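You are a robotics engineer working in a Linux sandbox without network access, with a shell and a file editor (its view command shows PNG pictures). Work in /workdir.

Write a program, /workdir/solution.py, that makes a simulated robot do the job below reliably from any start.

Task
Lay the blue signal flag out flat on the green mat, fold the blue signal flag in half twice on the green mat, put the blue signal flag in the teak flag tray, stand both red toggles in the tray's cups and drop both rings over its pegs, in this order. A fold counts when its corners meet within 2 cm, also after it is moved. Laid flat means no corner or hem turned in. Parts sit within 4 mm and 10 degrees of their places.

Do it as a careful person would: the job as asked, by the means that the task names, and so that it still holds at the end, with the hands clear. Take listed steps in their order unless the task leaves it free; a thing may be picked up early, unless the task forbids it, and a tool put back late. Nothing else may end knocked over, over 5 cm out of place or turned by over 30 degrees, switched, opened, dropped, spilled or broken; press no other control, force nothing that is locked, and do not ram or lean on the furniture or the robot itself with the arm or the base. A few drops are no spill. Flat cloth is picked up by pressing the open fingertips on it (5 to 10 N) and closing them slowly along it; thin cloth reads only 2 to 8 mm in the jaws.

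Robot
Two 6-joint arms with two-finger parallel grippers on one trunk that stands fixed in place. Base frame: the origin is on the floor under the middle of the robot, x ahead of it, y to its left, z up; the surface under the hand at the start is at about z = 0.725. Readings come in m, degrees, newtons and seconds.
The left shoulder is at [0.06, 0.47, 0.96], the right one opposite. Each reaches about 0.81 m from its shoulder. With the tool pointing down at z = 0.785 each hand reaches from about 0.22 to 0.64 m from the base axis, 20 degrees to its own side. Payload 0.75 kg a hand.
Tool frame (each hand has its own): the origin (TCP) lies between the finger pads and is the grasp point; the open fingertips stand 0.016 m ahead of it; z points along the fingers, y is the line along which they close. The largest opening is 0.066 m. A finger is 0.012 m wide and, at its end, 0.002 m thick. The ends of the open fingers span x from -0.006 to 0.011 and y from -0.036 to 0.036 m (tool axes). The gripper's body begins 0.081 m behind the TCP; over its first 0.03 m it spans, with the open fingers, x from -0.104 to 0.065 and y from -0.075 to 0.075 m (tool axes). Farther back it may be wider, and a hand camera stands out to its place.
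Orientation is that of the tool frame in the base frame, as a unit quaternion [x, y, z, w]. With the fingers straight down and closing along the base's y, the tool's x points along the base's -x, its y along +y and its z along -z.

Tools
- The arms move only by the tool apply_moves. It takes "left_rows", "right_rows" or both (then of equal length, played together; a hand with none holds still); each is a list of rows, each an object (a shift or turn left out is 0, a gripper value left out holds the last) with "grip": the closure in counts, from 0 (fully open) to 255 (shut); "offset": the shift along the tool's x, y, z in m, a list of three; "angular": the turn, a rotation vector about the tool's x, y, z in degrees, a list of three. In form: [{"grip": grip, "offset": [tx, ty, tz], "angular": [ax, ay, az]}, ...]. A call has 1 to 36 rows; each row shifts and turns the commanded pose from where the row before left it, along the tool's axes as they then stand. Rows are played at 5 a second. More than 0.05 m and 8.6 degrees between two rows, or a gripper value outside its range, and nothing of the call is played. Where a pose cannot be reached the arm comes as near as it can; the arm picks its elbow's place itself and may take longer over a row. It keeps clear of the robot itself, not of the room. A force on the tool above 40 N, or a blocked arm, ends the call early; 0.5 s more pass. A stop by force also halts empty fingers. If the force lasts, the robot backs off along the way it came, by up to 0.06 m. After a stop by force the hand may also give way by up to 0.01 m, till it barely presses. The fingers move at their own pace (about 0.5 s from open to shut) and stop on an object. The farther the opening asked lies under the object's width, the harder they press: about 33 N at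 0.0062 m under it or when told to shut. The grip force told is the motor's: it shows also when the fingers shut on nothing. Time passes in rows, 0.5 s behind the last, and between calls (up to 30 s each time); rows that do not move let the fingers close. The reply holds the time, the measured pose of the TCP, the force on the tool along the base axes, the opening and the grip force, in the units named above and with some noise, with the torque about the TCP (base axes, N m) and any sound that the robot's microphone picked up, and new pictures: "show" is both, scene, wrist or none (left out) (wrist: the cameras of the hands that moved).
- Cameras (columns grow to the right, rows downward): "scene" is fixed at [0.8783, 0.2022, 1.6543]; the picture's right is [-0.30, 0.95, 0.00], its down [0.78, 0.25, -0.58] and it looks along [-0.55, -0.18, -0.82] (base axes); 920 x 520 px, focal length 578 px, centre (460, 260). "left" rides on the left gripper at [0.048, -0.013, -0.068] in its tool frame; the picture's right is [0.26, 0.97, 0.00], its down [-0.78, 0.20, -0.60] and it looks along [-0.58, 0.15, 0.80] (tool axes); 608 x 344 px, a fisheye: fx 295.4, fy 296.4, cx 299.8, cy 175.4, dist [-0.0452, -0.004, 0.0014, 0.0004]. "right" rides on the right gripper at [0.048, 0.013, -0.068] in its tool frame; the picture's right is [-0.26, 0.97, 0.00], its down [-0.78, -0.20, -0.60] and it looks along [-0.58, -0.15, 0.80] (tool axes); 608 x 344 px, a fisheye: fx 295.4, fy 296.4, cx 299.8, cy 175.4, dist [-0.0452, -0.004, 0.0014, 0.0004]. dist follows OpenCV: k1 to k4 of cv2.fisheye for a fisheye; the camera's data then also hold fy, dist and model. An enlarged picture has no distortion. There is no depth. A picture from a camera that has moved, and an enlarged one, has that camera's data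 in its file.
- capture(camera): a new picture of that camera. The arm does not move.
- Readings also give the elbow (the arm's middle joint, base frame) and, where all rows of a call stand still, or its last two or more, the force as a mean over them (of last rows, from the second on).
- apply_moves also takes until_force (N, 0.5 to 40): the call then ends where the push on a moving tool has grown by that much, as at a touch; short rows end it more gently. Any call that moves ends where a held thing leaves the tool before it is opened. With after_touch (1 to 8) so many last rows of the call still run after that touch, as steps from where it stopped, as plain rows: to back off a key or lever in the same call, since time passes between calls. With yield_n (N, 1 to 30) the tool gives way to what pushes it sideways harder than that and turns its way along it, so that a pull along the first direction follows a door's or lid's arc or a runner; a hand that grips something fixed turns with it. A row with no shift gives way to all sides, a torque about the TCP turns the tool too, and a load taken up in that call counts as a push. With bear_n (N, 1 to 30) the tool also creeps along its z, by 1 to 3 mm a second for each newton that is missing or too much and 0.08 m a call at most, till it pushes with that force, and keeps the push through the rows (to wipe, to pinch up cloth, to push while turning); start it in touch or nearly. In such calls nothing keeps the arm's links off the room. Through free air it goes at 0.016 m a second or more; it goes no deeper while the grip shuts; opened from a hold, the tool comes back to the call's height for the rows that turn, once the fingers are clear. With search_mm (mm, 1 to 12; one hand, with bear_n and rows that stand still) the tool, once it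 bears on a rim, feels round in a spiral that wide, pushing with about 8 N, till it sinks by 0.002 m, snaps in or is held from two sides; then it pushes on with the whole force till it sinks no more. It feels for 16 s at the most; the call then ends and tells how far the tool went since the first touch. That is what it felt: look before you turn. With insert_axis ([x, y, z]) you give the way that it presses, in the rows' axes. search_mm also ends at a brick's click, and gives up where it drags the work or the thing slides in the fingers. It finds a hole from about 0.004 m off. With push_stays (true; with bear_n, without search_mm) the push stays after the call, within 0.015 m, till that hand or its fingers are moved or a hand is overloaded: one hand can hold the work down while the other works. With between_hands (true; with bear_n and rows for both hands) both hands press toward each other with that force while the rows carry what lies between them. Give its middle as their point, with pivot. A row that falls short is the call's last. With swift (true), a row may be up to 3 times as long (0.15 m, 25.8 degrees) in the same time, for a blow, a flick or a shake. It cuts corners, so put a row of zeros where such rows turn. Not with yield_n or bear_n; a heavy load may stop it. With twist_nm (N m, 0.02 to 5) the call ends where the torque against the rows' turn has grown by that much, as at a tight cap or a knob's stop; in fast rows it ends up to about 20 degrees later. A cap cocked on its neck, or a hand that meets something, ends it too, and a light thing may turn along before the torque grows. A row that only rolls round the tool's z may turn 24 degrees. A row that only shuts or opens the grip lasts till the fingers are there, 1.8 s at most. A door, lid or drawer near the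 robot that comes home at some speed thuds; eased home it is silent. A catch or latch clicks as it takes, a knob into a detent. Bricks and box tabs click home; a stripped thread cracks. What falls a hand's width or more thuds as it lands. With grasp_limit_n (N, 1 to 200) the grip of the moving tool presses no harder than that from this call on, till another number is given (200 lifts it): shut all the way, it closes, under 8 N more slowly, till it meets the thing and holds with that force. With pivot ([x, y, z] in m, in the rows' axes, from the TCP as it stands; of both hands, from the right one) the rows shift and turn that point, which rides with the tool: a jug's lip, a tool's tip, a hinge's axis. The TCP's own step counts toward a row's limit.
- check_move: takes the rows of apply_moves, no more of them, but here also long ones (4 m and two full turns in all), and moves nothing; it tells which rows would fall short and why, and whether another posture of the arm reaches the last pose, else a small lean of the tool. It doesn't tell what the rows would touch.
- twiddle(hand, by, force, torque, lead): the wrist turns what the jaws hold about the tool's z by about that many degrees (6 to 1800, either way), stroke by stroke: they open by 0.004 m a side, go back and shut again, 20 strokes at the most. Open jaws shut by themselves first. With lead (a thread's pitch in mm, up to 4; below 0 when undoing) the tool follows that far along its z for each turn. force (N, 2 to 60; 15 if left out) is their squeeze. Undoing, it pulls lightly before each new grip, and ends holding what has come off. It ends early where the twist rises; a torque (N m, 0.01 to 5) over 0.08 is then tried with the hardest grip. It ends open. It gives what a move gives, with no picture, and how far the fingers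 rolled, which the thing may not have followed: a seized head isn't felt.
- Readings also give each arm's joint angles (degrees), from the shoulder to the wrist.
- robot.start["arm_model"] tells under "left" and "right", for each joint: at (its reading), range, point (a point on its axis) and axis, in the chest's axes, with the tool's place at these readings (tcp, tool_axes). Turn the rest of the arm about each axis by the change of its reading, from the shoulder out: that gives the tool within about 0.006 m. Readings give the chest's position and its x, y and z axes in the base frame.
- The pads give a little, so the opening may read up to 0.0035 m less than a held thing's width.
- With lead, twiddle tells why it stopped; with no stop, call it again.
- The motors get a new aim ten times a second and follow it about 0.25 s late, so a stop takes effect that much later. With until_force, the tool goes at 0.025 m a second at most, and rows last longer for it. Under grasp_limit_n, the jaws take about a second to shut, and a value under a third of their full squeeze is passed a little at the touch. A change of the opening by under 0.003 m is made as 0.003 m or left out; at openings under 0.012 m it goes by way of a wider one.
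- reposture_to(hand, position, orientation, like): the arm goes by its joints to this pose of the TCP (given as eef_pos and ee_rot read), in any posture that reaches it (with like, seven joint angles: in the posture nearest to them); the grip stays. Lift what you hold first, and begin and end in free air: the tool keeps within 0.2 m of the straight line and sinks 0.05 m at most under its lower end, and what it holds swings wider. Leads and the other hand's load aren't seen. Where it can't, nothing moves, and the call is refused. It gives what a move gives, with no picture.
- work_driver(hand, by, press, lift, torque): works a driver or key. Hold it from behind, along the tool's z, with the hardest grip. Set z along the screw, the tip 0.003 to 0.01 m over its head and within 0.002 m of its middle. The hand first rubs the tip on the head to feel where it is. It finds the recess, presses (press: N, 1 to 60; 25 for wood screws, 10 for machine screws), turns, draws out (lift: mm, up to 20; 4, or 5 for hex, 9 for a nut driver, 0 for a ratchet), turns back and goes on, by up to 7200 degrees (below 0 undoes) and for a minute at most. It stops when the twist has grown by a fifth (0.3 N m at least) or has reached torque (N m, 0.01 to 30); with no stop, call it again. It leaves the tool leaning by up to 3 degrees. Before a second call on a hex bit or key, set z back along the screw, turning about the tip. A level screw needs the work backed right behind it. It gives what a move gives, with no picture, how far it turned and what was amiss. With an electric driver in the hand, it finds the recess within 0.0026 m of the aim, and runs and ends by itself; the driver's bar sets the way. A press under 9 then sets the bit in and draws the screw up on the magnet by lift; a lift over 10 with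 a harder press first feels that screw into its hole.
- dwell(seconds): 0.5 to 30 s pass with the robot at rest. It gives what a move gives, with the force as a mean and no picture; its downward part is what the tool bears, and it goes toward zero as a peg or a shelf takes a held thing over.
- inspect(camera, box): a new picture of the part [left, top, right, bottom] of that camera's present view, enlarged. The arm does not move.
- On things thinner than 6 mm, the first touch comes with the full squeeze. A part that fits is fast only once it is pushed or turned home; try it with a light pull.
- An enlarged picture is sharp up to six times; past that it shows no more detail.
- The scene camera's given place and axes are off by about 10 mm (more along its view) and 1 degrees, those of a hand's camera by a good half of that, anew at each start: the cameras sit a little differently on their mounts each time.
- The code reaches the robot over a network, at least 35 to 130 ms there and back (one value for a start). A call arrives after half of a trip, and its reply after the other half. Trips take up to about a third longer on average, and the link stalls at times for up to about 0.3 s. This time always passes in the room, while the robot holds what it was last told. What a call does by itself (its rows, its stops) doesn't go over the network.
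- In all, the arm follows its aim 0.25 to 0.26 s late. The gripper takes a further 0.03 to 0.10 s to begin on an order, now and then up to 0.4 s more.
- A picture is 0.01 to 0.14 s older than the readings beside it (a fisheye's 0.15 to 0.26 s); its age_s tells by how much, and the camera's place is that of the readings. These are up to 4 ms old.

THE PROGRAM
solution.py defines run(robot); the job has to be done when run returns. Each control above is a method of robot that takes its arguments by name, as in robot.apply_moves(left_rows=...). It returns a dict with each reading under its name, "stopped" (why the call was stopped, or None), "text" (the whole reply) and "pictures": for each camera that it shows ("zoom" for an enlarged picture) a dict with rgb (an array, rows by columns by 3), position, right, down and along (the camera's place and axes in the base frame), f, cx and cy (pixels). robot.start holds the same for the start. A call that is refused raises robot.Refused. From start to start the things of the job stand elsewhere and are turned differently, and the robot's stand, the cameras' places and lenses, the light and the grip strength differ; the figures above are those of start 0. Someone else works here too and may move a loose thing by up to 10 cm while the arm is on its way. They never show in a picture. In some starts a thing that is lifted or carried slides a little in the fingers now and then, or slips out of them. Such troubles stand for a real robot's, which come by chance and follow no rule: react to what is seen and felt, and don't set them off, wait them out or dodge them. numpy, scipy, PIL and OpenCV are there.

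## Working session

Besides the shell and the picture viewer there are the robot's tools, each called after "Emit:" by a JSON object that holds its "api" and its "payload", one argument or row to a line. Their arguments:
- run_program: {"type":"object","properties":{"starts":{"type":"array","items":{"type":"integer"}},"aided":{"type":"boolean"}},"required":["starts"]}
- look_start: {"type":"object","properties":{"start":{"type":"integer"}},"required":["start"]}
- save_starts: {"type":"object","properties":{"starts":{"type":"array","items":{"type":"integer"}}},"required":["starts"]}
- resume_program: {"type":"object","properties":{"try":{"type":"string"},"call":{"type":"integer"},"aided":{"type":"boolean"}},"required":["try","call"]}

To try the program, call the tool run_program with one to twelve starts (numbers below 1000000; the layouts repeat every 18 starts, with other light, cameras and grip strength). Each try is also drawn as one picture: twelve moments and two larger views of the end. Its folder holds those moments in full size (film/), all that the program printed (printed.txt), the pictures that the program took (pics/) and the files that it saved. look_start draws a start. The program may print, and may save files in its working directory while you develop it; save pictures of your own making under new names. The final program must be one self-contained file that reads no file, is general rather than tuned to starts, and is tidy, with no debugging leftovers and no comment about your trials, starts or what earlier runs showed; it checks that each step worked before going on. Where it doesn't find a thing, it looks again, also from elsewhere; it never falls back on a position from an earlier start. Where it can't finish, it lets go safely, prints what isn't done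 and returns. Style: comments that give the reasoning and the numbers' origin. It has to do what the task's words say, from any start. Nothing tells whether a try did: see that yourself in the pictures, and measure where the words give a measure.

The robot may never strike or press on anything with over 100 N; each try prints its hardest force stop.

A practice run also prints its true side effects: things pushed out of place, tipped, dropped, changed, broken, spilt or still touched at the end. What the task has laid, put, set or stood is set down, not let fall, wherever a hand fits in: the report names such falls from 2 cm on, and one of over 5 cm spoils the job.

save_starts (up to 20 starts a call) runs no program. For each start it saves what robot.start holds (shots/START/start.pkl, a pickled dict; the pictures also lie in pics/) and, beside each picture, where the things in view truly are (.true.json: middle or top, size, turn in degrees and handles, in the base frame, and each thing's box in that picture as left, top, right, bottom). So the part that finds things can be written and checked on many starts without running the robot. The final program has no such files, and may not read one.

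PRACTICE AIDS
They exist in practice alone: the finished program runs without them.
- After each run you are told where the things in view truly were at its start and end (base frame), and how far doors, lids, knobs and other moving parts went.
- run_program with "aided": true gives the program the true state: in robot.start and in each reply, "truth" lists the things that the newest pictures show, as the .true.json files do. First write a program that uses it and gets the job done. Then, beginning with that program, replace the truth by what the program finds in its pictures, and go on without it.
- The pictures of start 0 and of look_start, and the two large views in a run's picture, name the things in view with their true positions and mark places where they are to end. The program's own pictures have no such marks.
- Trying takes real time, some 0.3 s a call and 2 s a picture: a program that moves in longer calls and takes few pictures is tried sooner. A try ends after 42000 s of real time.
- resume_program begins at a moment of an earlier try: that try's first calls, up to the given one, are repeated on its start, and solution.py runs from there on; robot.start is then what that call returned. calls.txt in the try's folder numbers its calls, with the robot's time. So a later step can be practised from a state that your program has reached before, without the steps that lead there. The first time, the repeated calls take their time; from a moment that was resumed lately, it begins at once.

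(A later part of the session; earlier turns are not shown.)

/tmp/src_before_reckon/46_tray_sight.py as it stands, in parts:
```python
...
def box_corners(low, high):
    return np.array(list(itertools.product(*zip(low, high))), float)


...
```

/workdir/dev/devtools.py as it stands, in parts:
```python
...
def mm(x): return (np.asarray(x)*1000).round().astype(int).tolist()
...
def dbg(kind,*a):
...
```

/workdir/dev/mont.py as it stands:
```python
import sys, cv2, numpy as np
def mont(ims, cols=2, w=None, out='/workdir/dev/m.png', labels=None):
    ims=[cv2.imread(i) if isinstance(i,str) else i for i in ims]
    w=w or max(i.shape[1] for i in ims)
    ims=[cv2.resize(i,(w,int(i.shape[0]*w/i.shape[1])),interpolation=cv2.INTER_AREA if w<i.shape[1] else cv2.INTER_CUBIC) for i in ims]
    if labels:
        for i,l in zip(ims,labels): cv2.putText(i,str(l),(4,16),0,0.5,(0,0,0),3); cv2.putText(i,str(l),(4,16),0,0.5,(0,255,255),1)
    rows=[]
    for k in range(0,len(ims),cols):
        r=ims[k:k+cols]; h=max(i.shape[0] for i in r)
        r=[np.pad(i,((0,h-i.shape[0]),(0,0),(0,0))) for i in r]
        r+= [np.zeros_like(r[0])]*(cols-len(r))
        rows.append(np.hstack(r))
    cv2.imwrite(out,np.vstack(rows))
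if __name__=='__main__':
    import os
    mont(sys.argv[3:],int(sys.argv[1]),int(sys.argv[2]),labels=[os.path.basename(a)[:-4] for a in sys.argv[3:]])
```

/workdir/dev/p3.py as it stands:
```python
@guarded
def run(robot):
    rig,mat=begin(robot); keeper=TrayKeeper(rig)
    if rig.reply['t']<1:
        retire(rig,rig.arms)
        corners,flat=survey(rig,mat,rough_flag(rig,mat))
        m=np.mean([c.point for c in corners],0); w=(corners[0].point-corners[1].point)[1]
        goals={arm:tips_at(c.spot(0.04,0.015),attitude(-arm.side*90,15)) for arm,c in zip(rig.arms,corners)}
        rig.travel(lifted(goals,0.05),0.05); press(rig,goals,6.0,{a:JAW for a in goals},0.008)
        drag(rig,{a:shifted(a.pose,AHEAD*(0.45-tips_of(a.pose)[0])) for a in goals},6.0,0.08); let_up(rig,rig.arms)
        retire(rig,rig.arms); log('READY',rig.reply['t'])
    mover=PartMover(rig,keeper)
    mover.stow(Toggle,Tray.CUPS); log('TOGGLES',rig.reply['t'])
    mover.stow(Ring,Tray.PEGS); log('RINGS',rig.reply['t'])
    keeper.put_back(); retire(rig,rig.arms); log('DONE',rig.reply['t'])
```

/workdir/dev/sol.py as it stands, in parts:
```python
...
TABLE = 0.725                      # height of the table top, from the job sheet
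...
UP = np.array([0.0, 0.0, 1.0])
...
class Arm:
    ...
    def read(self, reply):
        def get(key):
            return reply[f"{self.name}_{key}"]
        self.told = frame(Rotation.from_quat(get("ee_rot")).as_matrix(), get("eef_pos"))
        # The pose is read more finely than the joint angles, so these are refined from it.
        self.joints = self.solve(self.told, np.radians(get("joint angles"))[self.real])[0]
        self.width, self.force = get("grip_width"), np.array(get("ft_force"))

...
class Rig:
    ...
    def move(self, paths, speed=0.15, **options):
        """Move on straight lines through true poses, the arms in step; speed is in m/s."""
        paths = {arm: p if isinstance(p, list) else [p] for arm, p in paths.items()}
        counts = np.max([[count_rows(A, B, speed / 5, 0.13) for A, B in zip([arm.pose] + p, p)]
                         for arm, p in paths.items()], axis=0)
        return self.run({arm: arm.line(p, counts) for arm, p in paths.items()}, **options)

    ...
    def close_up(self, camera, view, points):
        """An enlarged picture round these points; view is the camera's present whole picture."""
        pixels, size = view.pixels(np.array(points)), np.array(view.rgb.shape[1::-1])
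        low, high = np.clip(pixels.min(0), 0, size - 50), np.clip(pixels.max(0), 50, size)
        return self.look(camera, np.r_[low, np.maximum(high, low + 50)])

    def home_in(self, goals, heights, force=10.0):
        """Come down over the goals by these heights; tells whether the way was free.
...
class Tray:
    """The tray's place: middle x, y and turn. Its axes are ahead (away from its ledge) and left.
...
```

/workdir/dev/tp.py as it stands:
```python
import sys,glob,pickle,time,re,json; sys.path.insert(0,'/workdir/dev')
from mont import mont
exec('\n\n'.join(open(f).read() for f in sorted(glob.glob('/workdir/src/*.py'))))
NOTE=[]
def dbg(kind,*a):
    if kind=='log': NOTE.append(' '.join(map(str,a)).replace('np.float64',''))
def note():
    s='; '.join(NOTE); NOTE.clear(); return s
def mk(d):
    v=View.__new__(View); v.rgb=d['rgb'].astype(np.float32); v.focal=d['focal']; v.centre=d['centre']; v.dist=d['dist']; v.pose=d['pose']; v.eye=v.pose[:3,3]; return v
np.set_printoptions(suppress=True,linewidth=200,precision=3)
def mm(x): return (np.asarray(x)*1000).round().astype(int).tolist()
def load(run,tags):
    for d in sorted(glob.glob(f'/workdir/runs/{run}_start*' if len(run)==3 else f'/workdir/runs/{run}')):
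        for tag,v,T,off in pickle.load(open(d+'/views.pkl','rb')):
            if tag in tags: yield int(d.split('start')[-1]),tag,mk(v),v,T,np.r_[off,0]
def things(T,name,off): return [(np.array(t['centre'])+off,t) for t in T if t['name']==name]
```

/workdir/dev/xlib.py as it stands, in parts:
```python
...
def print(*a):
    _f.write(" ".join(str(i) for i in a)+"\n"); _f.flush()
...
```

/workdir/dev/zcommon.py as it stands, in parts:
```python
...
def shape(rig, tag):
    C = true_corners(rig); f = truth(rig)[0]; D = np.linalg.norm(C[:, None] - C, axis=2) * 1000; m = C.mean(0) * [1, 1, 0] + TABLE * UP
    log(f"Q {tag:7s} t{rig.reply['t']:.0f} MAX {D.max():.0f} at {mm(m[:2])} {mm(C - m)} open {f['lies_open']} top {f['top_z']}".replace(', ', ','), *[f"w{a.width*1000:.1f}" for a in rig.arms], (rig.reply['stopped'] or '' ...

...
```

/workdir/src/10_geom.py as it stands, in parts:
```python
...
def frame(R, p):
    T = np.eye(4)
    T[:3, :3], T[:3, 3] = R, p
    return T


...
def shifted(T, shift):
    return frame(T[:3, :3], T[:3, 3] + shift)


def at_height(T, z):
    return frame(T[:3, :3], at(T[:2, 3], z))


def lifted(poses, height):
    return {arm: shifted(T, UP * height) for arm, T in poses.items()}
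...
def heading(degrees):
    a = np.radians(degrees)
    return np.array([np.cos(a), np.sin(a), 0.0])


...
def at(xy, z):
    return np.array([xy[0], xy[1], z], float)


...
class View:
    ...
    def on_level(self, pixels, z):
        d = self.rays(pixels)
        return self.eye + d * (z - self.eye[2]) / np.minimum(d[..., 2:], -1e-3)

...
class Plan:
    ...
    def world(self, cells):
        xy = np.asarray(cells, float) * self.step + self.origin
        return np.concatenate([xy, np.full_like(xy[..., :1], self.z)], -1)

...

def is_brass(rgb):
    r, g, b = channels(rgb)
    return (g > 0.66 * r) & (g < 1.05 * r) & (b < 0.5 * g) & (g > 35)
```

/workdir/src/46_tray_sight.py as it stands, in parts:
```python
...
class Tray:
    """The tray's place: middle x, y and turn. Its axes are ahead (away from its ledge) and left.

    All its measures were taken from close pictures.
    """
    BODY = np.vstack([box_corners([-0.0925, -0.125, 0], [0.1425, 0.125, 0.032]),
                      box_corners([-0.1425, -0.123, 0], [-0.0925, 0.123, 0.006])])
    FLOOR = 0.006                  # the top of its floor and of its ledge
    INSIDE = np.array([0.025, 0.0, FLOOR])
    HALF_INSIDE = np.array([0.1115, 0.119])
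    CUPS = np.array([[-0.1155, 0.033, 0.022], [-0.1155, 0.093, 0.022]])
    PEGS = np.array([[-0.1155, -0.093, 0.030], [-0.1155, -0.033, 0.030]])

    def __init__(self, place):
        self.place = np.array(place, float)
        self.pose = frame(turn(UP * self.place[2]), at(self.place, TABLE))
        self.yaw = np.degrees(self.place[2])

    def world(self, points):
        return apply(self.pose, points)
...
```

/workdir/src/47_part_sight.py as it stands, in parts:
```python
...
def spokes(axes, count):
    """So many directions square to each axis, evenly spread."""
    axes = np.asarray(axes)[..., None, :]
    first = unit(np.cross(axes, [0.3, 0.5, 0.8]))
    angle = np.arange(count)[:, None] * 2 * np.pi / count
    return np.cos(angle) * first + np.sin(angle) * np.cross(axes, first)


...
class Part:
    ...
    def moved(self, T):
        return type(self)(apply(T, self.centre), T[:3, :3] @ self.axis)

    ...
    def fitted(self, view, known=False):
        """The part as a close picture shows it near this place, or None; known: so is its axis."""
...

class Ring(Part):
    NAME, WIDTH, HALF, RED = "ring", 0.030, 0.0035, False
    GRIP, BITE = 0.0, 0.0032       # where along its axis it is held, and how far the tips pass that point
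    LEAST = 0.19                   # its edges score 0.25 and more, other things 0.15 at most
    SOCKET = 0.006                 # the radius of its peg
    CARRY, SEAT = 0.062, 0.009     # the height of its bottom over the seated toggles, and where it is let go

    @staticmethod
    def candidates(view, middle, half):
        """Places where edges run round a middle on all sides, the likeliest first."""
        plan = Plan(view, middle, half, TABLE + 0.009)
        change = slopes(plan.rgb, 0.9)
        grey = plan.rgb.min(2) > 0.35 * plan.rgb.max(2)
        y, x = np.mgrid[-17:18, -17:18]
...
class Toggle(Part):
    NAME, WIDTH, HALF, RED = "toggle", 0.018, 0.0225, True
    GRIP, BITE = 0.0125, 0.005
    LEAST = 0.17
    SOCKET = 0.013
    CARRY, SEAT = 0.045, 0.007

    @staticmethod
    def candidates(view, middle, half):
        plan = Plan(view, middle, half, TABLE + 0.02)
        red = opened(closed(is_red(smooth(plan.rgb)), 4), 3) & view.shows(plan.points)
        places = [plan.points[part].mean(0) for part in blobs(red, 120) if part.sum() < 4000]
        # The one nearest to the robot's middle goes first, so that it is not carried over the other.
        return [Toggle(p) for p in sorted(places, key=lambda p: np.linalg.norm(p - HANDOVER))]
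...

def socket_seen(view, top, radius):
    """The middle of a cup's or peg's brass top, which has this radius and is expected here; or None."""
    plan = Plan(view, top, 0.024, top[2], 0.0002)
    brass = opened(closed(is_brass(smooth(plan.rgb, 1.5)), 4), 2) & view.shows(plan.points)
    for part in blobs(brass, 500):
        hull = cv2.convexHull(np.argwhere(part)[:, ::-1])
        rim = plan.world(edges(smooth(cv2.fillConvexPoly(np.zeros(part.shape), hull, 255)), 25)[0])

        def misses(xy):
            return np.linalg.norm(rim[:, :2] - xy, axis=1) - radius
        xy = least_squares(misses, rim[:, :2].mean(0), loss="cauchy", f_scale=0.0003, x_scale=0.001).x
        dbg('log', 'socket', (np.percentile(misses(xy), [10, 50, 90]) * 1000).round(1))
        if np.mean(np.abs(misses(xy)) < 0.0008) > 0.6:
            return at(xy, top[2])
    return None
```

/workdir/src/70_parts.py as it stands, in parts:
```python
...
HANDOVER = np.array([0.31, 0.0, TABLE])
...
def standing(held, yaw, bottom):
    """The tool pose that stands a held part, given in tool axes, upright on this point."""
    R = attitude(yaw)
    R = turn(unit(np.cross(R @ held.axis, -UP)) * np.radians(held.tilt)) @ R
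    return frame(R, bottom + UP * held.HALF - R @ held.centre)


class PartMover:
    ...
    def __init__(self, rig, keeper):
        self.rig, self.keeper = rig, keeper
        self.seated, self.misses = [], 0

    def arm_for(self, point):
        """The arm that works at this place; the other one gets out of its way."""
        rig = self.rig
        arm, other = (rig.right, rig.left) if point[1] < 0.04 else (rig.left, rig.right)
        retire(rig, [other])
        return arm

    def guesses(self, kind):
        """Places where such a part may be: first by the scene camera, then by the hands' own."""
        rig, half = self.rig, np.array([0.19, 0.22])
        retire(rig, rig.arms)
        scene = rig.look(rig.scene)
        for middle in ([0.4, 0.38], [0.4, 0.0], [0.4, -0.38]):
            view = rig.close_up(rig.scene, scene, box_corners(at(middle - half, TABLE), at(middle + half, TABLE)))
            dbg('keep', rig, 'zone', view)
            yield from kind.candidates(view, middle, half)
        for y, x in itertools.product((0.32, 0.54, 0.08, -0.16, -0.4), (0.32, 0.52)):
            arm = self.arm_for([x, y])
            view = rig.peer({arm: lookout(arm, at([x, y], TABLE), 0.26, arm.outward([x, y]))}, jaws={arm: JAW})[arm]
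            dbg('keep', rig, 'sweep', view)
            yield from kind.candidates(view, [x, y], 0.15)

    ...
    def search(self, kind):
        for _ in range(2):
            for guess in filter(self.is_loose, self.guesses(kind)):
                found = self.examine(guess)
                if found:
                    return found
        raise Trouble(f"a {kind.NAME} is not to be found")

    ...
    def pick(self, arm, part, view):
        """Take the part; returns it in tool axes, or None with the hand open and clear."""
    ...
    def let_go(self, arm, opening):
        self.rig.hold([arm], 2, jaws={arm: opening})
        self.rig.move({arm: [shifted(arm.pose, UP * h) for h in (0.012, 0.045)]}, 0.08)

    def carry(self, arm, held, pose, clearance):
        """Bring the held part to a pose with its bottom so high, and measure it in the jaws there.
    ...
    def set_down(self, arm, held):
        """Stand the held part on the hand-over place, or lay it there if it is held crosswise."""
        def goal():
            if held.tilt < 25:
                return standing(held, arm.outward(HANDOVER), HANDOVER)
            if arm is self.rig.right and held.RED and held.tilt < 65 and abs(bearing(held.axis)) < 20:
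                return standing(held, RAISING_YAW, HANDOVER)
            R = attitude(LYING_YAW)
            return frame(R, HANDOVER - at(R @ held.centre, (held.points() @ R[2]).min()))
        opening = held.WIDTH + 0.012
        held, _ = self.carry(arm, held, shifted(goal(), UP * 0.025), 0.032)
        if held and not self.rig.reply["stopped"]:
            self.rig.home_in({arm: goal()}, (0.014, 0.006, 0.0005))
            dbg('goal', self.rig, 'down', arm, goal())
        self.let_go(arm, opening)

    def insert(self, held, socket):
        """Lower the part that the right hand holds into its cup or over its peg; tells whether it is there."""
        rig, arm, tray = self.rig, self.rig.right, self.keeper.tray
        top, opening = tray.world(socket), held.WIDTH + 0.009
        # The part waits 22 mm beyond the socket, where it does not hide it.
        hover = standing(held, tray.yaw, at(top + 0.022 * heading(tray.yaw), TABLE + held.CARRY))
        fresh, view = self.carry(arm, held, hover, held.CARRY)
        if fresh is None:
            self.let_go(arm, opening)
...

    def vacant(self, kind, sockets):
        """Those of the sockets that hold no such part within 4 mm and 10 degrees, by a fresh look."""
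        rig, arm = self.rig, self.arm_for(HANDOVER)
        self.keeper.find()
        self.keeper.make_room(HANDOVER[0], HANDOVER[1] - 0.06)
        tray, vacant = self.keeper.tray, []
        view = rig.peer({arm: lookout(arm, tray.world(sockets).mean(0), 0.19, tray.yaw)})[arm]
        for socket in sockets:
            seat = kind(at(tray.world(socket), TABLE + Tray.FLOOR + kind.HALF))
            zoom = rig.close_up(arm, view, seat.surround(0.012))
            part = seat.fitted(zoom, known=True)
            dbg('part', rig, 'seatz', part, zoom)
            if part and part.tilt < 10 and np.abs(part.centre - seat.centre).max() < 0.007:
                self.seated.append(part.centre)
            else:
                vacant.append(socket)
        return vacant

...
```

```bash
cd /workdir; python3 - <<'EOF'
p='/workdir/src/47_part_sight.py'; s=open(p).read()
s=s[:s.index("def socket_seen")].rstrip()+"\n"
s=s.replace("""class Ring(Part):""","""class Socket(Part):
    \"\"\"The top of a cup or peg, known by its circles: each has a radius and lies so far below the top.\"\"\"
    HALF, RED, LEAST = 0.0, False, 0.17

    def seeds(self, view):
        return [self] + [type(self)(self.centre + 0.005 * way) for way in spokes(UP, 4)]

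    def curves(self, centres, axes, eye):
        return np.array([centres + radius * spokes(axes[:, 0], 28) - depth * axes for radius, depth in self.CIRCLES])


class Cup(Socket):
    NAME, WIDTH, CIRCLES = "cup", 0.026, [(0.013, 0.0), (0.0107, 0.0), (0.0097, 0.001)]


class Peg(Socket):
    NAME, WIDTH, CIRCLES = "peg", 0.012, [(0.006, 0.002), (0.0038, 0.0)]


class Ring(Part):""")
s=s.replace("    SOCKET = 0.006                 # the radius of its peg\n","    SOCKET = Peg\n").replace("    SOCKET = 0.013\n","    SOCKET = Cup\n")
s=s.replace("CARRY, SEAT = 0.062, 0.009 ","CARRY, SEAT = 0.062, 0.013 ").replace("CARRY, SEAT = 0.045, 0.007","CARRY, SEAT = 0.045, 0.011")
open(p,'w').write(s)
p='/workdir/src/10_geom.py'; s=open(p).read()
s=s[:s.index("def is_brass")].rstrip()+"\n"
open(p,'w').write(s)
EOF
cat > /tmp/d.py <<'EOF'
exec(open('/workdir/dev/tp.py').read())
for run in ('040','043'):
  for s,tag,v,d,T,off in load(run,('socketz',)):
    t=things(T,'teak flag tray',off)[0]; tray=Tray([*t[0][:2],np.radians(t[1]['yaw']+90)])
    c=v.on_level(np.array(v.rgb.shape[1::-1])/2,TABLE+0.025); S=tray.world(np.vstack([Tray.CUPS,Tray.PEGS])); i=np.argmin(np.linalg.norm(S-c,axis=1)); K=Peg if i>1 else Cup
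    f=K(S[i]).fitted(v); n=note(); K(S[i]+[0,0.02,0]).fitted(v)
    print(s,K.NAME,None if f is None else (((f.centre-S[i])*1000).round(1),round(f.tilt)),n[8:],'false',note()[8:14])
EOF
python3 /tmp/d.py | sed 's/array//' | paste - - | cut -c1-170
```

```text
216 cup (([ 0.2, -0.1,  2.2]), 2) [0.38, 0.38, 0.38] false [0.09,	216 peg (([-0. ,  0.6,  3.5]), 1) [0.31, 0.31, 0.31] false [0.06,
217 cup (([-1.8,  1.6,  1.6]), 0) [0.42, 0.42, 0.42] false [0.42,	217 peg (([-1. ,  2.2,  3.6]), 1) [0.35, 0.34, 0.34] false [0.12,
218 cup (([-1.9,  1.9,  2.7]), 0) [0.39, 0.39, 0.39] false [0.39,	218 peg (([-0.9,  3. ,  3.5]), 5) [0.34, 0.34, 0.34] false [0.08,
219 cup (([-0.6,  1.6,  0.4]), 4) [0.35, 0.34, 0.34] false [0.35,	219 peg (([-1.2,  3.8,  4.4]), 4) [0.3, 0.3, 0.3] false [0.3, 
220 cup (([-3.4,  1.1,  2.4]), 2) [0.4, 0.4, 0.4] false [0.09,	220 peg (([-4.3,  3.1,  4.3]), 1) [0.3, 0.3, 0.3] false [0.12,
221 cup (([-2.8,  2.3,  2.7]), 1) [0.37, 0.37, 0.37] false [0.37,	221 peg (([-3.6,  3.4,  5. ]), 2) [0.3, 0.3, 0.3] false [0.09,
222 cup (([-4.2,  3.3,  2.3]), 1) [0.38, 0.38, 0.38] false [0.23,	222 peg (([-5.3,  5.3,  4.3]), 1) [0.34, 0.33, 0.33] false [0.11,
223 cup (([-8.2,  1.3,  2.2]), 3) [0.37, 0.37, 0.37] false [0.12,	223 peg (([-9.6,  1.7,  5.3]), 2) [0.37, 0.37, 0.34] false [0.11,
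224 cup (([-3. ,  2.5,  2. ]), 2) [0.41, 0.41, 0.41] false [0.41,	224 peg (([-2.3,  4.3,  5.2]), 0) [0.33, 0.33, 0.33] false [0.07,
228 cup (([0.8, 1.9, 3.2]), 2) [0.37, 0.37, 0.37] false [0.12,	228 peg (([1.2, 3. , 4.2]), 2) [0.34, 0.34, 0.34] false [0.11,
230 cup (([-1.3, -0.9,  1.7]), 1) [0.36, 0.36, 0.36] false [0.09,	230 peg (([-2.1, -0.5,  4.1]), 3) [0.35, 0.35, 0.35] false [0.07,
232 cup (([-1. ,  0.6,  1.4]), 2) [0.38, 0.38, 0.38] false [0.09,	232 peg (([-1.1,  1.8,  4.9]), 3) [0.34, 0.34, 0.34] false [0.12,
216 cup (([ 0.8, -1. ,  1.1]), 2) [0.36, 0.36, 0.36] false [0.08,	216 cup (([-0.7, -1.3,  1.9]), 1) [0.36, 0.36, 0.36] false [0.12,
216 peg (([ 1.4, -0.2,  3.1]), 1) [0.33, 0.33, 0.33] false [0.07,	216 peg (([ 0.5, -0. ,  3. ]), 2) [0.29, 0.29, 0.29] false [0.1, 
217 cup (([-1.9,  1.6,  1.9]), 1) [0.42, 0.42, 0.42] false [0.42,	217 cup (([-2.2,  1.5,  1.6]), 1) [0.45, 0.45, 0.45] false [0.17,
217 peg (([-1.1,  2.5,  3.1]), 4) [0.32, 0.32, 0.32] false [0.1, 	217 peg (([-1.4,  2.6,  4.1]), 3) [0.34, 0.34, 0.34] false [0.09,
221 cup (([-2.5,  2.2,  1.8]), 2) [0.36, 0.36, 0.36] false [0.36,	221 cup (([-2.5,  2.3,  1.6]), 3) [0.36, 0.36, 0.36] false [0.36,
221 cup (([-4.5,  0.8,  2.5]), 2) [0.32, 0.32, 0.32] false [0.09,	221 peg (([-2.6,  0.7,  3.6]), 3) [0.29, 0.29, 0.29] false [0.1, 
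221 peg (([-4.3,  3.5,  4.4]), 1) [0.29, 0.29, 0.29] false [0.09,	230 cup (([-1. , -0.8,  1.5]), 1) [0.4, 0.4, 0.4] false [0.08,
230 cup (([-0.7, -1. ,  1.5]), 1) [0.37, 0.37, 0.37] false [0.08,	230 cup (([-0.9, -0.3,  1.4]), 2) [0.41, 0.41, 0.41] false [0.09,
230 peg (([-1.7, -0.4,  3.8]), 2) [0.4, 0.4, 0.4] false [0.07,	230 peg (([-0.4, -1.5,  4.4]), 3) [0.34, 0.34, 0.34] false [0.08,
```

```bash
cd /workdir; python3 - <<'EOF'
p='/workdir/src/46_tray_sight.py'; s=open(p).read()
s=s.replace("0.033, 0.022], [-0.1155, 0.093, 0.022]","0.033, 0.023], [-0.1155, 0.093, 0.023]").replace("-0.093, 0.030], [-0.1155, -0.033, 0.030]","-0.093, 0.033], [-0.1155, -0.033, 0.033]")
open(p,'w').write(s)
p='/workdir/src/70_parts.py'; s=open(p).read()
a=s.index("    def insert("); b=s.index("    def vacant(")
s=s[:a]+'''    def enter(self, held, mouth):
        """Lower the held part from the pose at its socket's mouth to its seat; tells whether it went in."""
        rig, arm = self.rig, self.rig.right
        for _ in range(3):
            rig.move({arm: shifted(mouth, UP * 0.018)}, 0.1)
            rig.home_in({arm: mouth}, (0.011, 0.006, 0.0015))
            dbg('goal', rig, 'mouth', arm, mouth)
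            if np.linalg.norm((arm.pose - mouth)[:2, 3]) < held.PLAY:
                break
        for depth in (0.0035, 0.007):
            rig.move({arm: shifted(mouth, -UP * depth)}, 0.04, free=False)
            dbg('goal', rig, 'in', arm, mouth)
            if arm.force[2] > 8:
                rig.move({arm: shifted(mouth, UP * 0.012)}, 0.06)
                return False
        bottom = held.moved(arm.pose).centre[2] - held.HALF
        rig.move({arm: shifted(arm.pose, UP * (TABLE + held.SEAT - bottom))}, 0.04)
        dbg('goal', rig, 'seat', arm, mouth)
        return True

    def insert(self, held, socket):
        """Put the part that the right hand holds into its cup or over its peg, or else set it down."""
        rig, arm, tray = self.rig, self.rig.right, self.keeper.tray
        expected, ahead, opening = tray.world(socket), heading(tray.yaw), held.WIDTH + 0.009
        # What is measured is least sure along the camera's view, so further attempts aim to either side.
        for shift in (0.0, -0.0013, 0.0013):
            # The part waits 22 mm beyond the socket, where it does not hide it.
            hover = standing(held, tray.yaw, at(expected + 0.022 * ahead, TABLE + held.CARRY))
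            held, view = self.carry(arm, held, hover, held.CARRY)
            if held is None:
                break
            zoom = rig.close_up(arm, view, box_corners(expected - 0.022, expected + 0.022))
            top = held.SOCKET(expected).fitted(zoom)
            dbg('keep', rig, 'socketz', zoom)
            dbg('log', 'socket off', top and mm(top.centre - expected), 'held', mm(held.centre), round(held.tilt))
            if top is None or held.tilt > 15:
                return self.set_down(arm, held)
            if self.enter(held, standing(held, tray.yaw, top.centre + shift * ahead)):
                break
        else:
            return self.set_down(arm, held)
        self.let_go(arm, opening)

    def bring(self, kind, socket):
        """Take one loose part, by way of the hand-over place, to this socket."""
        for _ in range(10):
            part, view = self.search(kind)
            arm, self.last = self.arm_for(part.centre), part.centre
            held = self.pick(arm, part, view)
            if held and arm is self.rig.right and held.tilt < 15:
                self.last = None
                return self.insert(held, socket)
            if held:
                self.set_down(arm, held)

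'''+s[b:]
s=s.replace("self.seated, self.misses = [], 0","self.seated, self.misses, self.last = [], 0, None")
s=s.replace('''        """Places where such a part may be: first by the scene camera, then by the hands' own."""
        rig, half = self.rig, np.array([0.19, 0.22])
''','''        """Places where such a part may be: where it just was, then by the scene camera, then by the hands'."""
        rig, half = self.rig, np.array([0.19, 0.22])
        if self.last is not None:
            yield kind(self.last)
''')
s=s.replace("        for middle in ([0.4, 0.38], [0.4, 0.0], [0.4, -0.38]):","        # The mat comes first, so that the hand-over place is free for the next part.\n        for middle in ([0.4, 0.0], [0.4, 0.38], [0.4, -0.38]):")
s=s.replace("""        opening = held.WIDTH + 0.012
""","""        opening, self.last = held.WIDTH + 0.012, HANDOVER + UP * held.HALF
""")
s=s.replace("TABLE + Tray.FLOOR + kind.HALF","TABLE + Tray.SEATS + kind.HALF")
open(p,'w').write(s)
p='/workdir/src/46_tray_sight.py'; s=open(p).read()
s=s.replace("    INSIDE = np.array","    SEATS = 0.010                  # the height at which toggles and rings rest\n    INSIDE = np.array")
open(p,'w').write(s)
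p='/workdir/src/47_part_sight.py'; s=open(p).read()
s=s.replace("    SOCKET = Peg\n","    SOCKET, PLAY = Peg, 0.003      # its place, and how far off that it still goes home\n").replace("    SOCKET = Cup\n","    SOCKET, PLAY = Cup, 0.0012\n")
open(p,'w').write(s)
p='/workdir/src/10_geom.py'; s=open(p).read()
s=s.replace("""def at_height(T, z):
    return frame(T[:3, :3], at(T[:2, 3], z))


""","")
open(p,'w').write(s)
EOF
python3 dev/build.py dev/p3.py; python3 dev/lint.py; cat src/30_calib.py
```

```text
# ---------------------------------------------------------------- calibration on the mat

# The corner of each open fingertip that is nearest to the hand camera, in tool axes.
TIP_CORNERS = np.array([[0.0085, -0.0334, TIP], [0.0085, 0.0334, TIP]])


class Mat:
    """The mat's rectangle: middle x, y and turn. Its axes are ahead and to the left."""

    def __init__(self, x, y, yaw):
        self.place = np.array([x, y, yaw], float)

    @property
    def pose(self):
        return frame(turn(UP * self.place[2]), at(self.place, TABLE))

    @property
    def corners(self):
        signs = np.array([[-1, -1], [1, -1], [1, 1], [-1, 1]])
        return apply(self.pose, np.c_[signs * MAT / 2, np.zeros(4)])

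    def covers(self, points, margin=0.0):
        return np.all(np.abs(apply(inverse(self.pose), points)[..., :2]) < MAT / 2 - margin, axis=-1)


def find_mat(view):
    """The mat as the smallest rectangle round its green, or None."""
    plan = Plan(view, (0.5, 0.0), np.array([0.35, 0.6]), TABLE, 0.003)
    rgb = smooth(plan.rgb)
    parts = blobs(closed(opened(is_green(rgb), 1) | is_blue(rgb), 3))
    if not parts:
        return None
    green = plan.points[parts[0] & is_green(rgb)][:, :2].astype(np.float32)
    if len(green) < 1000:
        return None
    middle, size, angle = cv2.minAreaRect(green)
    if np.abs(np.sort(size) - MAT).max() > 0.06:
        return None
    return Mat(*middle, np.radians(wrapped(angle + (90 if size[0] > size[1] else 0), 180)))


class MatEdges:
    """The points of one picture where green borders on the grey table."""

    def __init__(self, view):
        self.view = view
        rgb = smooth(view.rgb)
        p, n = edges(rgb[..., 0] + rgb[..., 2], 5)
        inside, outside = sample(rgb, p - 3.5 * n) + 1, sample(rgb, p + 3.5 * n) + 1
        # The table is 1.44 times as bright as the mat in green, and a further 1.23 and
        # 1.19 times in red and blue, whatever the camera's colour cast.
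        gain = outside / inside
        gain[:, ::2] /= gain[:, 1:2]
        keep = np.all(np.abs(gain - [1.24, 1.46, 1.19]) < [0.11, 0.22, 0.08], axis=1)
        self.p, self.n, self.table = p[keep][::3], n[keep][::3], outside[keep][::3]
        self.rays = view.own_rays(self.p)
        self.side = np.full(len(self.p), -1)

    def angles(self, corners):
        """The angle by which each point's ray misses each side of the mat."""
        a = apply(inverse(self.view.pose), corners)
        return self.rays @ unit(np.cross(a, np.roll(a, -1, 0))).T

    def match(self, corners, tolerance):
        """Give each point the side of the mat that it runs along, if it is near enough."""
        here, out, along = (self.view.on_level(self.p + d, TABLE)
                            for d in (0, self.n, self.n[:, ::-1] * [-1, 1]))
        sides = np.roll(corners, -1, 0) - corners
        reach = (here @ sides.T - np.sum(corners * sides, 1)) / np.sum(sides ** 2, 1)
        fits = ((np.abs(unit(along - here) @ unit(sides).T) > 0.93) & (np.abs(reach - 0.5) < 0.6)
                & ((out - here) @ np.cross(sides, UP).T > 0))
        miss = np.where(fits, np.abs(self.angles(corners)), np.inf)
        self.side = np.where(miss.min(1, initial=np.inf) < tolerance, miss.argmin(1), -1)

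    def misses(self, corners):
        used = self.side >= 0
        return self.angles(corners)[used, self.side[used]] * 300       # in pixels of a hand camera


def fit_line(points):
    """A line through 2-D points as (normal, offset)."""
    middle = points.mean(0)
    normal = np.linalg.svd(points - middle, full_matrices=False)[2][1]
    return normal, normal @ middle


def find_fingertips(views):
    """Pixels of the two fingertip corners, and the mask of the open fingers.

    Over pictures from several poses only the fingers stay black throughout.
    """
    value = smooth(np.max([v.rgb for v in views], axis=0).max(2), 0.8)
    dark, light = np.percentile(value, 15), np.percentile(value[:100, 200:400], 10)
    black = value < (dark + light) / 2
    rim, normal = edges(value, 8)
    rim = rim[sample(value, rim - 3 * normal) < (dark + light) / 2]
    tips = []
    # The fingers reach in from both sides; their corners are the extremes up and inward.
    for inward, columns in ((1, slice(120, 300)), (-1, slice(300, 490))):
        window = np.zeros_like(black)
        window[:, columns] = opened(black, 1)[:, columns]
        fingers = blobs(window, 2000)
        if not fingers:
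            return None, black
        p = np.argwhere(fingers[0])[:, ::-1]
        way = unit([0.6 * inward, -1])
        corner = p[np.argmax(p @ way)]
        off = rim - corner
        near = np.abs(np.linalg.norm(off, axis=1) - 9) < 5
        flank = off @ [way[1], -way[0]] > 0
        if min(np.sum(near & flank), np.sum(near & ~flank)) < 5:
            return None, black
        normals, offsets = zip(fit_line(rim[near & flank]), fit_line(rim[near & ~flank]))
        tips.append(np.linalg.solve(normals, offsets))
    return np.array(tips), black


def adjust(rig, mat, seen, fingertips):
    """Fit the mat's place, the joint offsets and the camera mounts to all that was seen."""
    # Each unknown with how far it is expected to be off (m and radians); the
    # figures for joints and mounts follow the robot's data sheet.
    hand_mount = [0.012] * 3 + [0.006] * 3
    unknowns = [(mat, "place", [1.0] * 3), (rig.scene, "mount", [0.02] * 3 + [0.012] * 3)]
    for arm in rig.arms:
        unknowns += [(arm, "offsets", [0.015] * 3 + [0.04] * 3), (arm, "mount", hand_mount)]
    spread = np.concatenate([s for _, _, s in unknowns])
    guess = np.r_[mat.place, np.zeros(len(spread) - 3)]

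    def misses(x):
        rest = x * spread + guess
        for owner, name, s in unknowns:
            setattr(owner, name, rest[:len(s)])
            rest = rest[len(s):]
        corners, out = mat.corners, [x]
        for e in seen:
            e.view.place()
            # Play in the joints moves a whole picture, so its points count as a few only.
            out.append(e.misses(corners) * 0.5)
        for view, tool, pixels in fingertips:
            camera = inverse(tool) @ view.told @ nudge(view.owner.mount)
            ahead = unit(apply(inverse(camera), TIP_CORNERS))
            out.append(np.tile((ahead - view.own_rays(pixels)).ravel() * 300, 4))
        return np.concatenate(out)

    x = (np.concatenate([getattr(o, n) for o, n, _ in unknowns]) - guess) / spread
    for tolerance in (0.16, 0.06, 0.02, 0.008):
        misses(x)
        for e in seen:
            e.match(mat.corners, tolerance)
        x = least_squares(misses, x, loss="soft_l1", x_scale="jac", max_nfev=12).x
    misses(x)


# Poses from which the left hand looks at the mat (the right one mirrors them):
# x, y from the mat's middle line, z, yaw, lean, roll. They differ in every joint,
# so that each joint's offset shows, and they span the places where the hand works.
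CALIBRATION_POSES = [
    (0.32, 0.17, 1.00, -10, -15, 0),
    (0.29, 0.16, 0.85, 20, -5, -15),
    (0.30, 0.20, 0.84, -40, 20, 5),
    (0.42, 0.18, 0.85, -125, 0, 0),
    (0.42, 0.21, 0.96, -95, -10, -10),
    (0.45, 0.36, 0.90, -115, 5, 15),
    (0.30, 0.38, 0.85, -65, 10, -10),
]


def calibrate(rig):
    """Find the mat, and with it the true poses of both hands and of all cameras."""
    scene = View(rig.robot.start["pictures"]["scene"], rig.scene)
    mat = find_mat(scene)
    seen, fingertips = [MatEdges(scene)], []
    for x, y, z, yaw, lean, roll in CALIBRATION_POSES:
        # Where the mat lies on the other arm's side, a hand does not follow it all the way.
        poses = {arm: frame(attitude(arm.side * yaw, lean, arm.side * roll),
                            [x, arm.side * (y + max(arm.side * mat.place[1], -0.03)), z]) for arm in rig.arms}
        reply = rig.move(poses, 0.23, rest=2, show="wrist")
        seen += [MatEdges(View(reply["pictures"][arm.name], arm, arm.joints)) for arm in rig.arms]
    for arm in rig.arms:
        views = [e.view for e in seen if e.view.owner is arm]
        pixels, arm.fingers = find_fingertips(views)
        fingertips.append((views[-1], arm.told, pixels))
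    adjust(rig, mat, seen, fingertips)
    for camera in [rig.scene] + rig.arms:
        table = np.vstack([e.table[e.side >= 0] for e in seen if e.view.owner is camera])
        camera.balance = np.median(table[:, 1:2] / table, axis=0)
    return mat
```

```bash
cd /workdir; for d in runs/039_start*; do echo $d $(grep mode $d/log.txt); grep -E "^P |^Q (hang|FOLD2 )|TROUBLE" $d/log.txt | cut -c1-150; done; cat dev/z1.py | tail -32
```

```text
runs/039_start216 mode back=0.045 swing=now kink=0
P free    t103 L short/in/z [2, 6] [11, 15] R [8, -1] [0, 0] at [441, 185] [443, -193] 0.44 0.745
Q hang    t127 MAX 81 at [454,-20] [[-8,15,51],[-4,-5,46],[19,-44,65],[-8,33,70]] open 0.09 top 0.949 w13.6 w2.1 
Q FOLD2   t145 MAX 46 at [450,-4] [[2,2,13],[-17,16,6],[18,-13,1],[-2,-5,15]] open 0.22 top 0.761 w13.6 w16.4 
runs/039_start217 mode back=0.06 swing=now kink=0
P free    t59 L short/in/z [0, 14] [2, 16] R [1, -1] [0, 0] at [437, 182] [440, -198] 0.44 0.745
Q hang    t88 MAX 73 at [436,-20] [[5,14,50],[-3,-9,37],[-3,-35,35],[1,30,68]] open 0.08 top 0.942 w14.3 w2.0 
Q FOLD2   t102 MAX 63 at [467,-14] [[10,12,2],[-12,26,5],[-9,-37,0],[9,-1,15]] open 0.21 top 0.753 w14.3 w16.2 
runs/039_start218 mode back=0.08 swing=now kink=0
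P free    t57 L short/in/z [-2, 9] [3, 19] R [1, 0] [0, 1] at [447, 211] [443, -167] 0.46 0.744
Q hang    t85 MAX 53 at [434,-2] [[-5,-4,37],[-6,1,27],[13,-24,42],[-1,28,49]] open 0.07 top 0.936 w2.0 w13.8 
Q FOLD2   t94 MAX 28 at [496,69] [[3,-2,5],[-10,15,8],[7,-3,1],[1,-9,17]] open 0.21 top 0.763 w16.3 w13.8 
runs/039_start219 mode back=0.045 swing=fast kink=0
P free    t57 L short/in/z [-5, 11] [3, 12] R [3, -7] [0, 0] at [448, 180] [448, -198] 0.47 0.743
Q hang    t82 MAX 66 at [468,-37] [[-8,2,55],[-1,1,48],[13,-32,51],[-5,28,73]] open 0.09 top 0.952 w13.9 w1.9 
Q FOLD2   t91 MAX 20 at [452,0] [[-1,-2,6],[-8,8,6],[10,2,0],[-2,-7,12]] open 0.22 top 0.763 w13.9 w15.8 
runs/039_start220 mode back=0.06 swing=fast kink=0
P free    t95 L short/in/z [7, 2] [3, 10] R [-2, 3] [0, 0] at [453, 172] [443, -207] 0.47 0.744
Q hang    t123 MAX 50 at [451,-45] [[1,6,52],[-4,5,35],[10,-28,43],[-5,17,59]] open 0.09 top 0.94 w14.3 w2.2 
Q FOLD2   t133 MAX 21 at [474,-4] [[3,-6,5],[-5,12,12],[8,3,0],[-6,-8,12]] open 0.23 top 0.753 w14.3 w15.5 
runs/039_start221 mode back=0.08 swing=fast kink=0
P free    t65 L short/in/z [-6, 7] [2, 13] R [-25, -18] [0, 0] at [441, 174] [421, -189] 0.43 0.74
Q hang    t91 MAX 59 at [427,-33] [[-9,6,35],[-13,1,49],[22,-31,37],[-1,23,45]] open 0.08 top 0.948 w14.5 w2.3 
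Q FOLD2   t106 MAX 38 at [457,8] [[-6,4,8],[-14,-9,2],[22,3,0],[-4,3,13]] open 0.21 top 0.757 w14.5 w16.4 
runs/039_start222 mode back=0.045 swing=now kink=1
P free    t60 L short/in/z [0, 5] [3, 13] R [-6, 2] [0, 0] at [439, 170] [438, -208] 0.44 0.744
Q hang    t115 MAX 60 at [448,-39] [[-2,5,63],[-7,11,44],[12,-35,56],[-5,19,76]] open 0.07 top 0.944 w14.1 w2.3 
Q FOLD2   t133 MAX 27 at [463,-6] [[0,-5,4],[-7,14,12],[13,-2,3],[-5,-7,13]] open 0.21 top 0.757 w14.1 w16.3 
runs/039_start223 mode back=0.06 swing=now kink=1
TROUBLE no pinch
runs/039_start224 mode back=0.08 swing=now kink=1
P free    t96 L short/in/z [4, 3] [2, 14] R [-8, 2] [0, 0] at [454, 173] [439, -205] 0.46 0.745
Q hang    t135 MAX 55 at [436,-26] [[1,11,45],[-11,2,28],[10,-32,32],[-2,18,51]] open 0.09 top 0.944 w13.5 w2.0 
Q FOLD2   t145 MAX 23 at [460,14] [[4,-5,4],[-11,8,11],[8,3,0],[0,-7,12]] open 0.23 top 0.772 w13.5 w16.0 
runs/039_start228 mode back=0.045 swing=fast kink=1
P free    t60 L short/in/z [-2, 8] [3, 16] R [-12, 4] [0, 0] at [444, 254] [404, -123] 0.41 0.743
TROUBLE fold 1
runs/039_start230 mode back=0.06 swing=fast kink=1
TROUBLE the flag does not lie flat
runs/039_start232 mode back=0.08 swing=fast kink=1
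P free    t60 L short/in/z [-4, 7] [4, 12] R [-1, -1] [0, 0] at [444, 270] [438, -109] 0.45 0.746
Q hang    t101 MAX 84 at [431,45] [[-8,12,35],[-3,8,47],[7,-52,72],[3,30,55]] open 0.08 top 0.941 w2.0 w13.8 
Q FOLD2   t110 MAX 62 at [484,141] [[-9,20,5],[-9,5,0],[24,-32,1],[-6,9,12]] open 0.23 top 0.758 w15.9 w13.8 
        return make(least(range(0, 50, 2), lambda t: arm.stretch(make(t)) < REACH - 0.01))
    rig.run({arm: [arm.joints]}, push={arm: -UP})
    rig.move({arm: [pose(x0, y0, 0.02, yaw, 0, L), pose(x0, y0, 0.09, yaw, 0, L), pose(x0, y0, 0.15, yaw, 0, L / 2), pose(x0, y0, l + 0.045, yaw, 0)]}, 0.08, rest=2, show='wrist'); shape(rig, 'hang')
    now = 0
    for turn, name in plan:
        turned = -s * turn; S = SWINGS[name]
        if turned != now: rig.move({arm: [pose(x1, y0 + s * 0.06, l + 0.045, now + (turned - now) * u, 0) for u in (0.33, 0.67, 1)]}, 0.1); now = turned
        P = [pose(x1, ystart - d / 1000, h / 1000, turned, t) for d, h, t in S]
        rig.move({arm: [shifted(P[0], UP * 0.01), P[0]]}, 0.12, rest=4)
        if name == 'glide': rig.move({arm: P[1:]}, 0.1, free=False)
        else: rig.run({arm: arm.line(P[1:], [1] * (len(P) - 1))}, swift=True, free=False)
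        end = pose(x1, yend, 0.008, turned, -22)
        rig.move({arm: end}, 0.06, show='wrist'); shape(rig, f'{name}{turn}')
        if (turn, name) != plan[-1]: rig.move({arm: [pose(x1, yend + 0.05, 0.08, turned, -10), pose(x1, yend + 0.14, l + 0.045, turned, 0)]}, 0.12)
    rig.hold([arm], 2, jaws={arm: 0.016})
    rig.move({arm: shifted(end, -end[:3, 2] * 0.05)}, 0.08, show='wrist'); shape(rig, 'FOLD2')

@guarded
def run(robot):
    rig,mat=begin(robot); k=ORDER.index(START)
    TUNE.update(open1=0.044,f1=9.0,run=0.1,bias=(0.003,0.0075),o2=0.065,back=0.058,f2=10.0,ybias=0,delta=[-5,0,5][k%3])
    log('mode',*[f'{a}={b}' for a,b in TUNE.items()][4:])
    keeper=TrayKeeper(rig)
    rig.travel({arm: resting_place(arm) for arm in rig.arms})
    place=choose_place(rig,mat)
    keeper.find(); keeper.make_room(0.32,place[1]-FLAG[1]/2-0.012)
    corners=lay_flat(rig,mat,place)
    ends=fold1(rig,corners,place,0.33)
    if np.ptp(true_corners(rig)[:,0])>0.04: raise Trouble('fold 1')
    a=[(0,'fast'),(0,'pre')] if k%2 else [(0,'pre'),(0,'fast')]
    b=[(180,'pre'),(180,'fast'),(180,'now'),(180,'glide')] if k//2%2 else [(180,'fast'),(180,'pre'),(180,'glide'),(180,'now')]
    fold2(rig,mat,rig.right if mat.place[1]<0.02 else rig.left,a+b)
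```

```bash
cd /workdir; grep -h "EAR" runs/039_*/log.txt; grep -h "^S flat=True" runs/039_*/log.txt | cut -c1-130; python3 dev/mont.py 3 620 $(for s in 218 219 220 222 224 216; do ls runs/039_start$s/*FOLD2z*; done)
```

```text
EAR [0, 16]
EAR [0, 10]
EAR [2, 10]
S flat=True t47 C [[274,186,0],[272,-184,11],[571,-188,0],[566,183,18]] d03 293 d12 299 MAX 478 open 1.0 top 0.743 
S flat=True t34 C [[278,176,0],[277,-191,10],[577,-198,0],[578,174,12]] d03 300 d12 300 MAX 479 open 1.0 top 0.737 
S flat=True t33 C [[270,209,0],[269,-159,11],[569,-161,0],[569,203,12]] d03 299 d12 300 MAX 476 open 1.0 top 0.738 
S flat=True t32 C [[270,172,0],[271,-196,11],[570,-196,0],[569,165,13]] d03 299 d12 299 MAX 475 open 1.0 top 0.741 
S flat=True t36 C [[269,168,0],[272,-196,10],[572,-198,0],[568,169,11]] d03 299 d12 300 MAX 475 open 1.0 top 0.741 
S flat=True t33 C [[267,171,0],[274,-202,16],[571,-202,0],[560,170,18]] d03 294 d12 297 MAX 481 open 1.0 top 0.743 
S flat=True t32 C [[265,171,0],[272,-200,10],[572,-194,0],[565,170,13]] d03 300 d12 300 MAX 477 open 0.99 top 0.74 
S flat=True t35 C [[270,205,0],[266,-169,11],[565,-174,0],[565,189,12]] d03 296 d12 299 MAX 480 open 1.0 top 0.746 
S flat=True t37 C [[268,174,0],[275,-197,14],[574,-191,0],[567,167,14]] d03 299 d12 299 MAX 476 open 0.99 top 0.741 
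S flat=True t35 C [[267,266,0],[272,-107,12],[571,-107,0],[565,267,12]] d03 298 d12 299 MAX 481 open 1.0 top 0.738 
S flat=True t34 C [[273,267,0],[269,-107,14],[567,-114,0],[572,254,12]] d03 300 d12 298 MAX 481 open 1.0 top 0.739 
```

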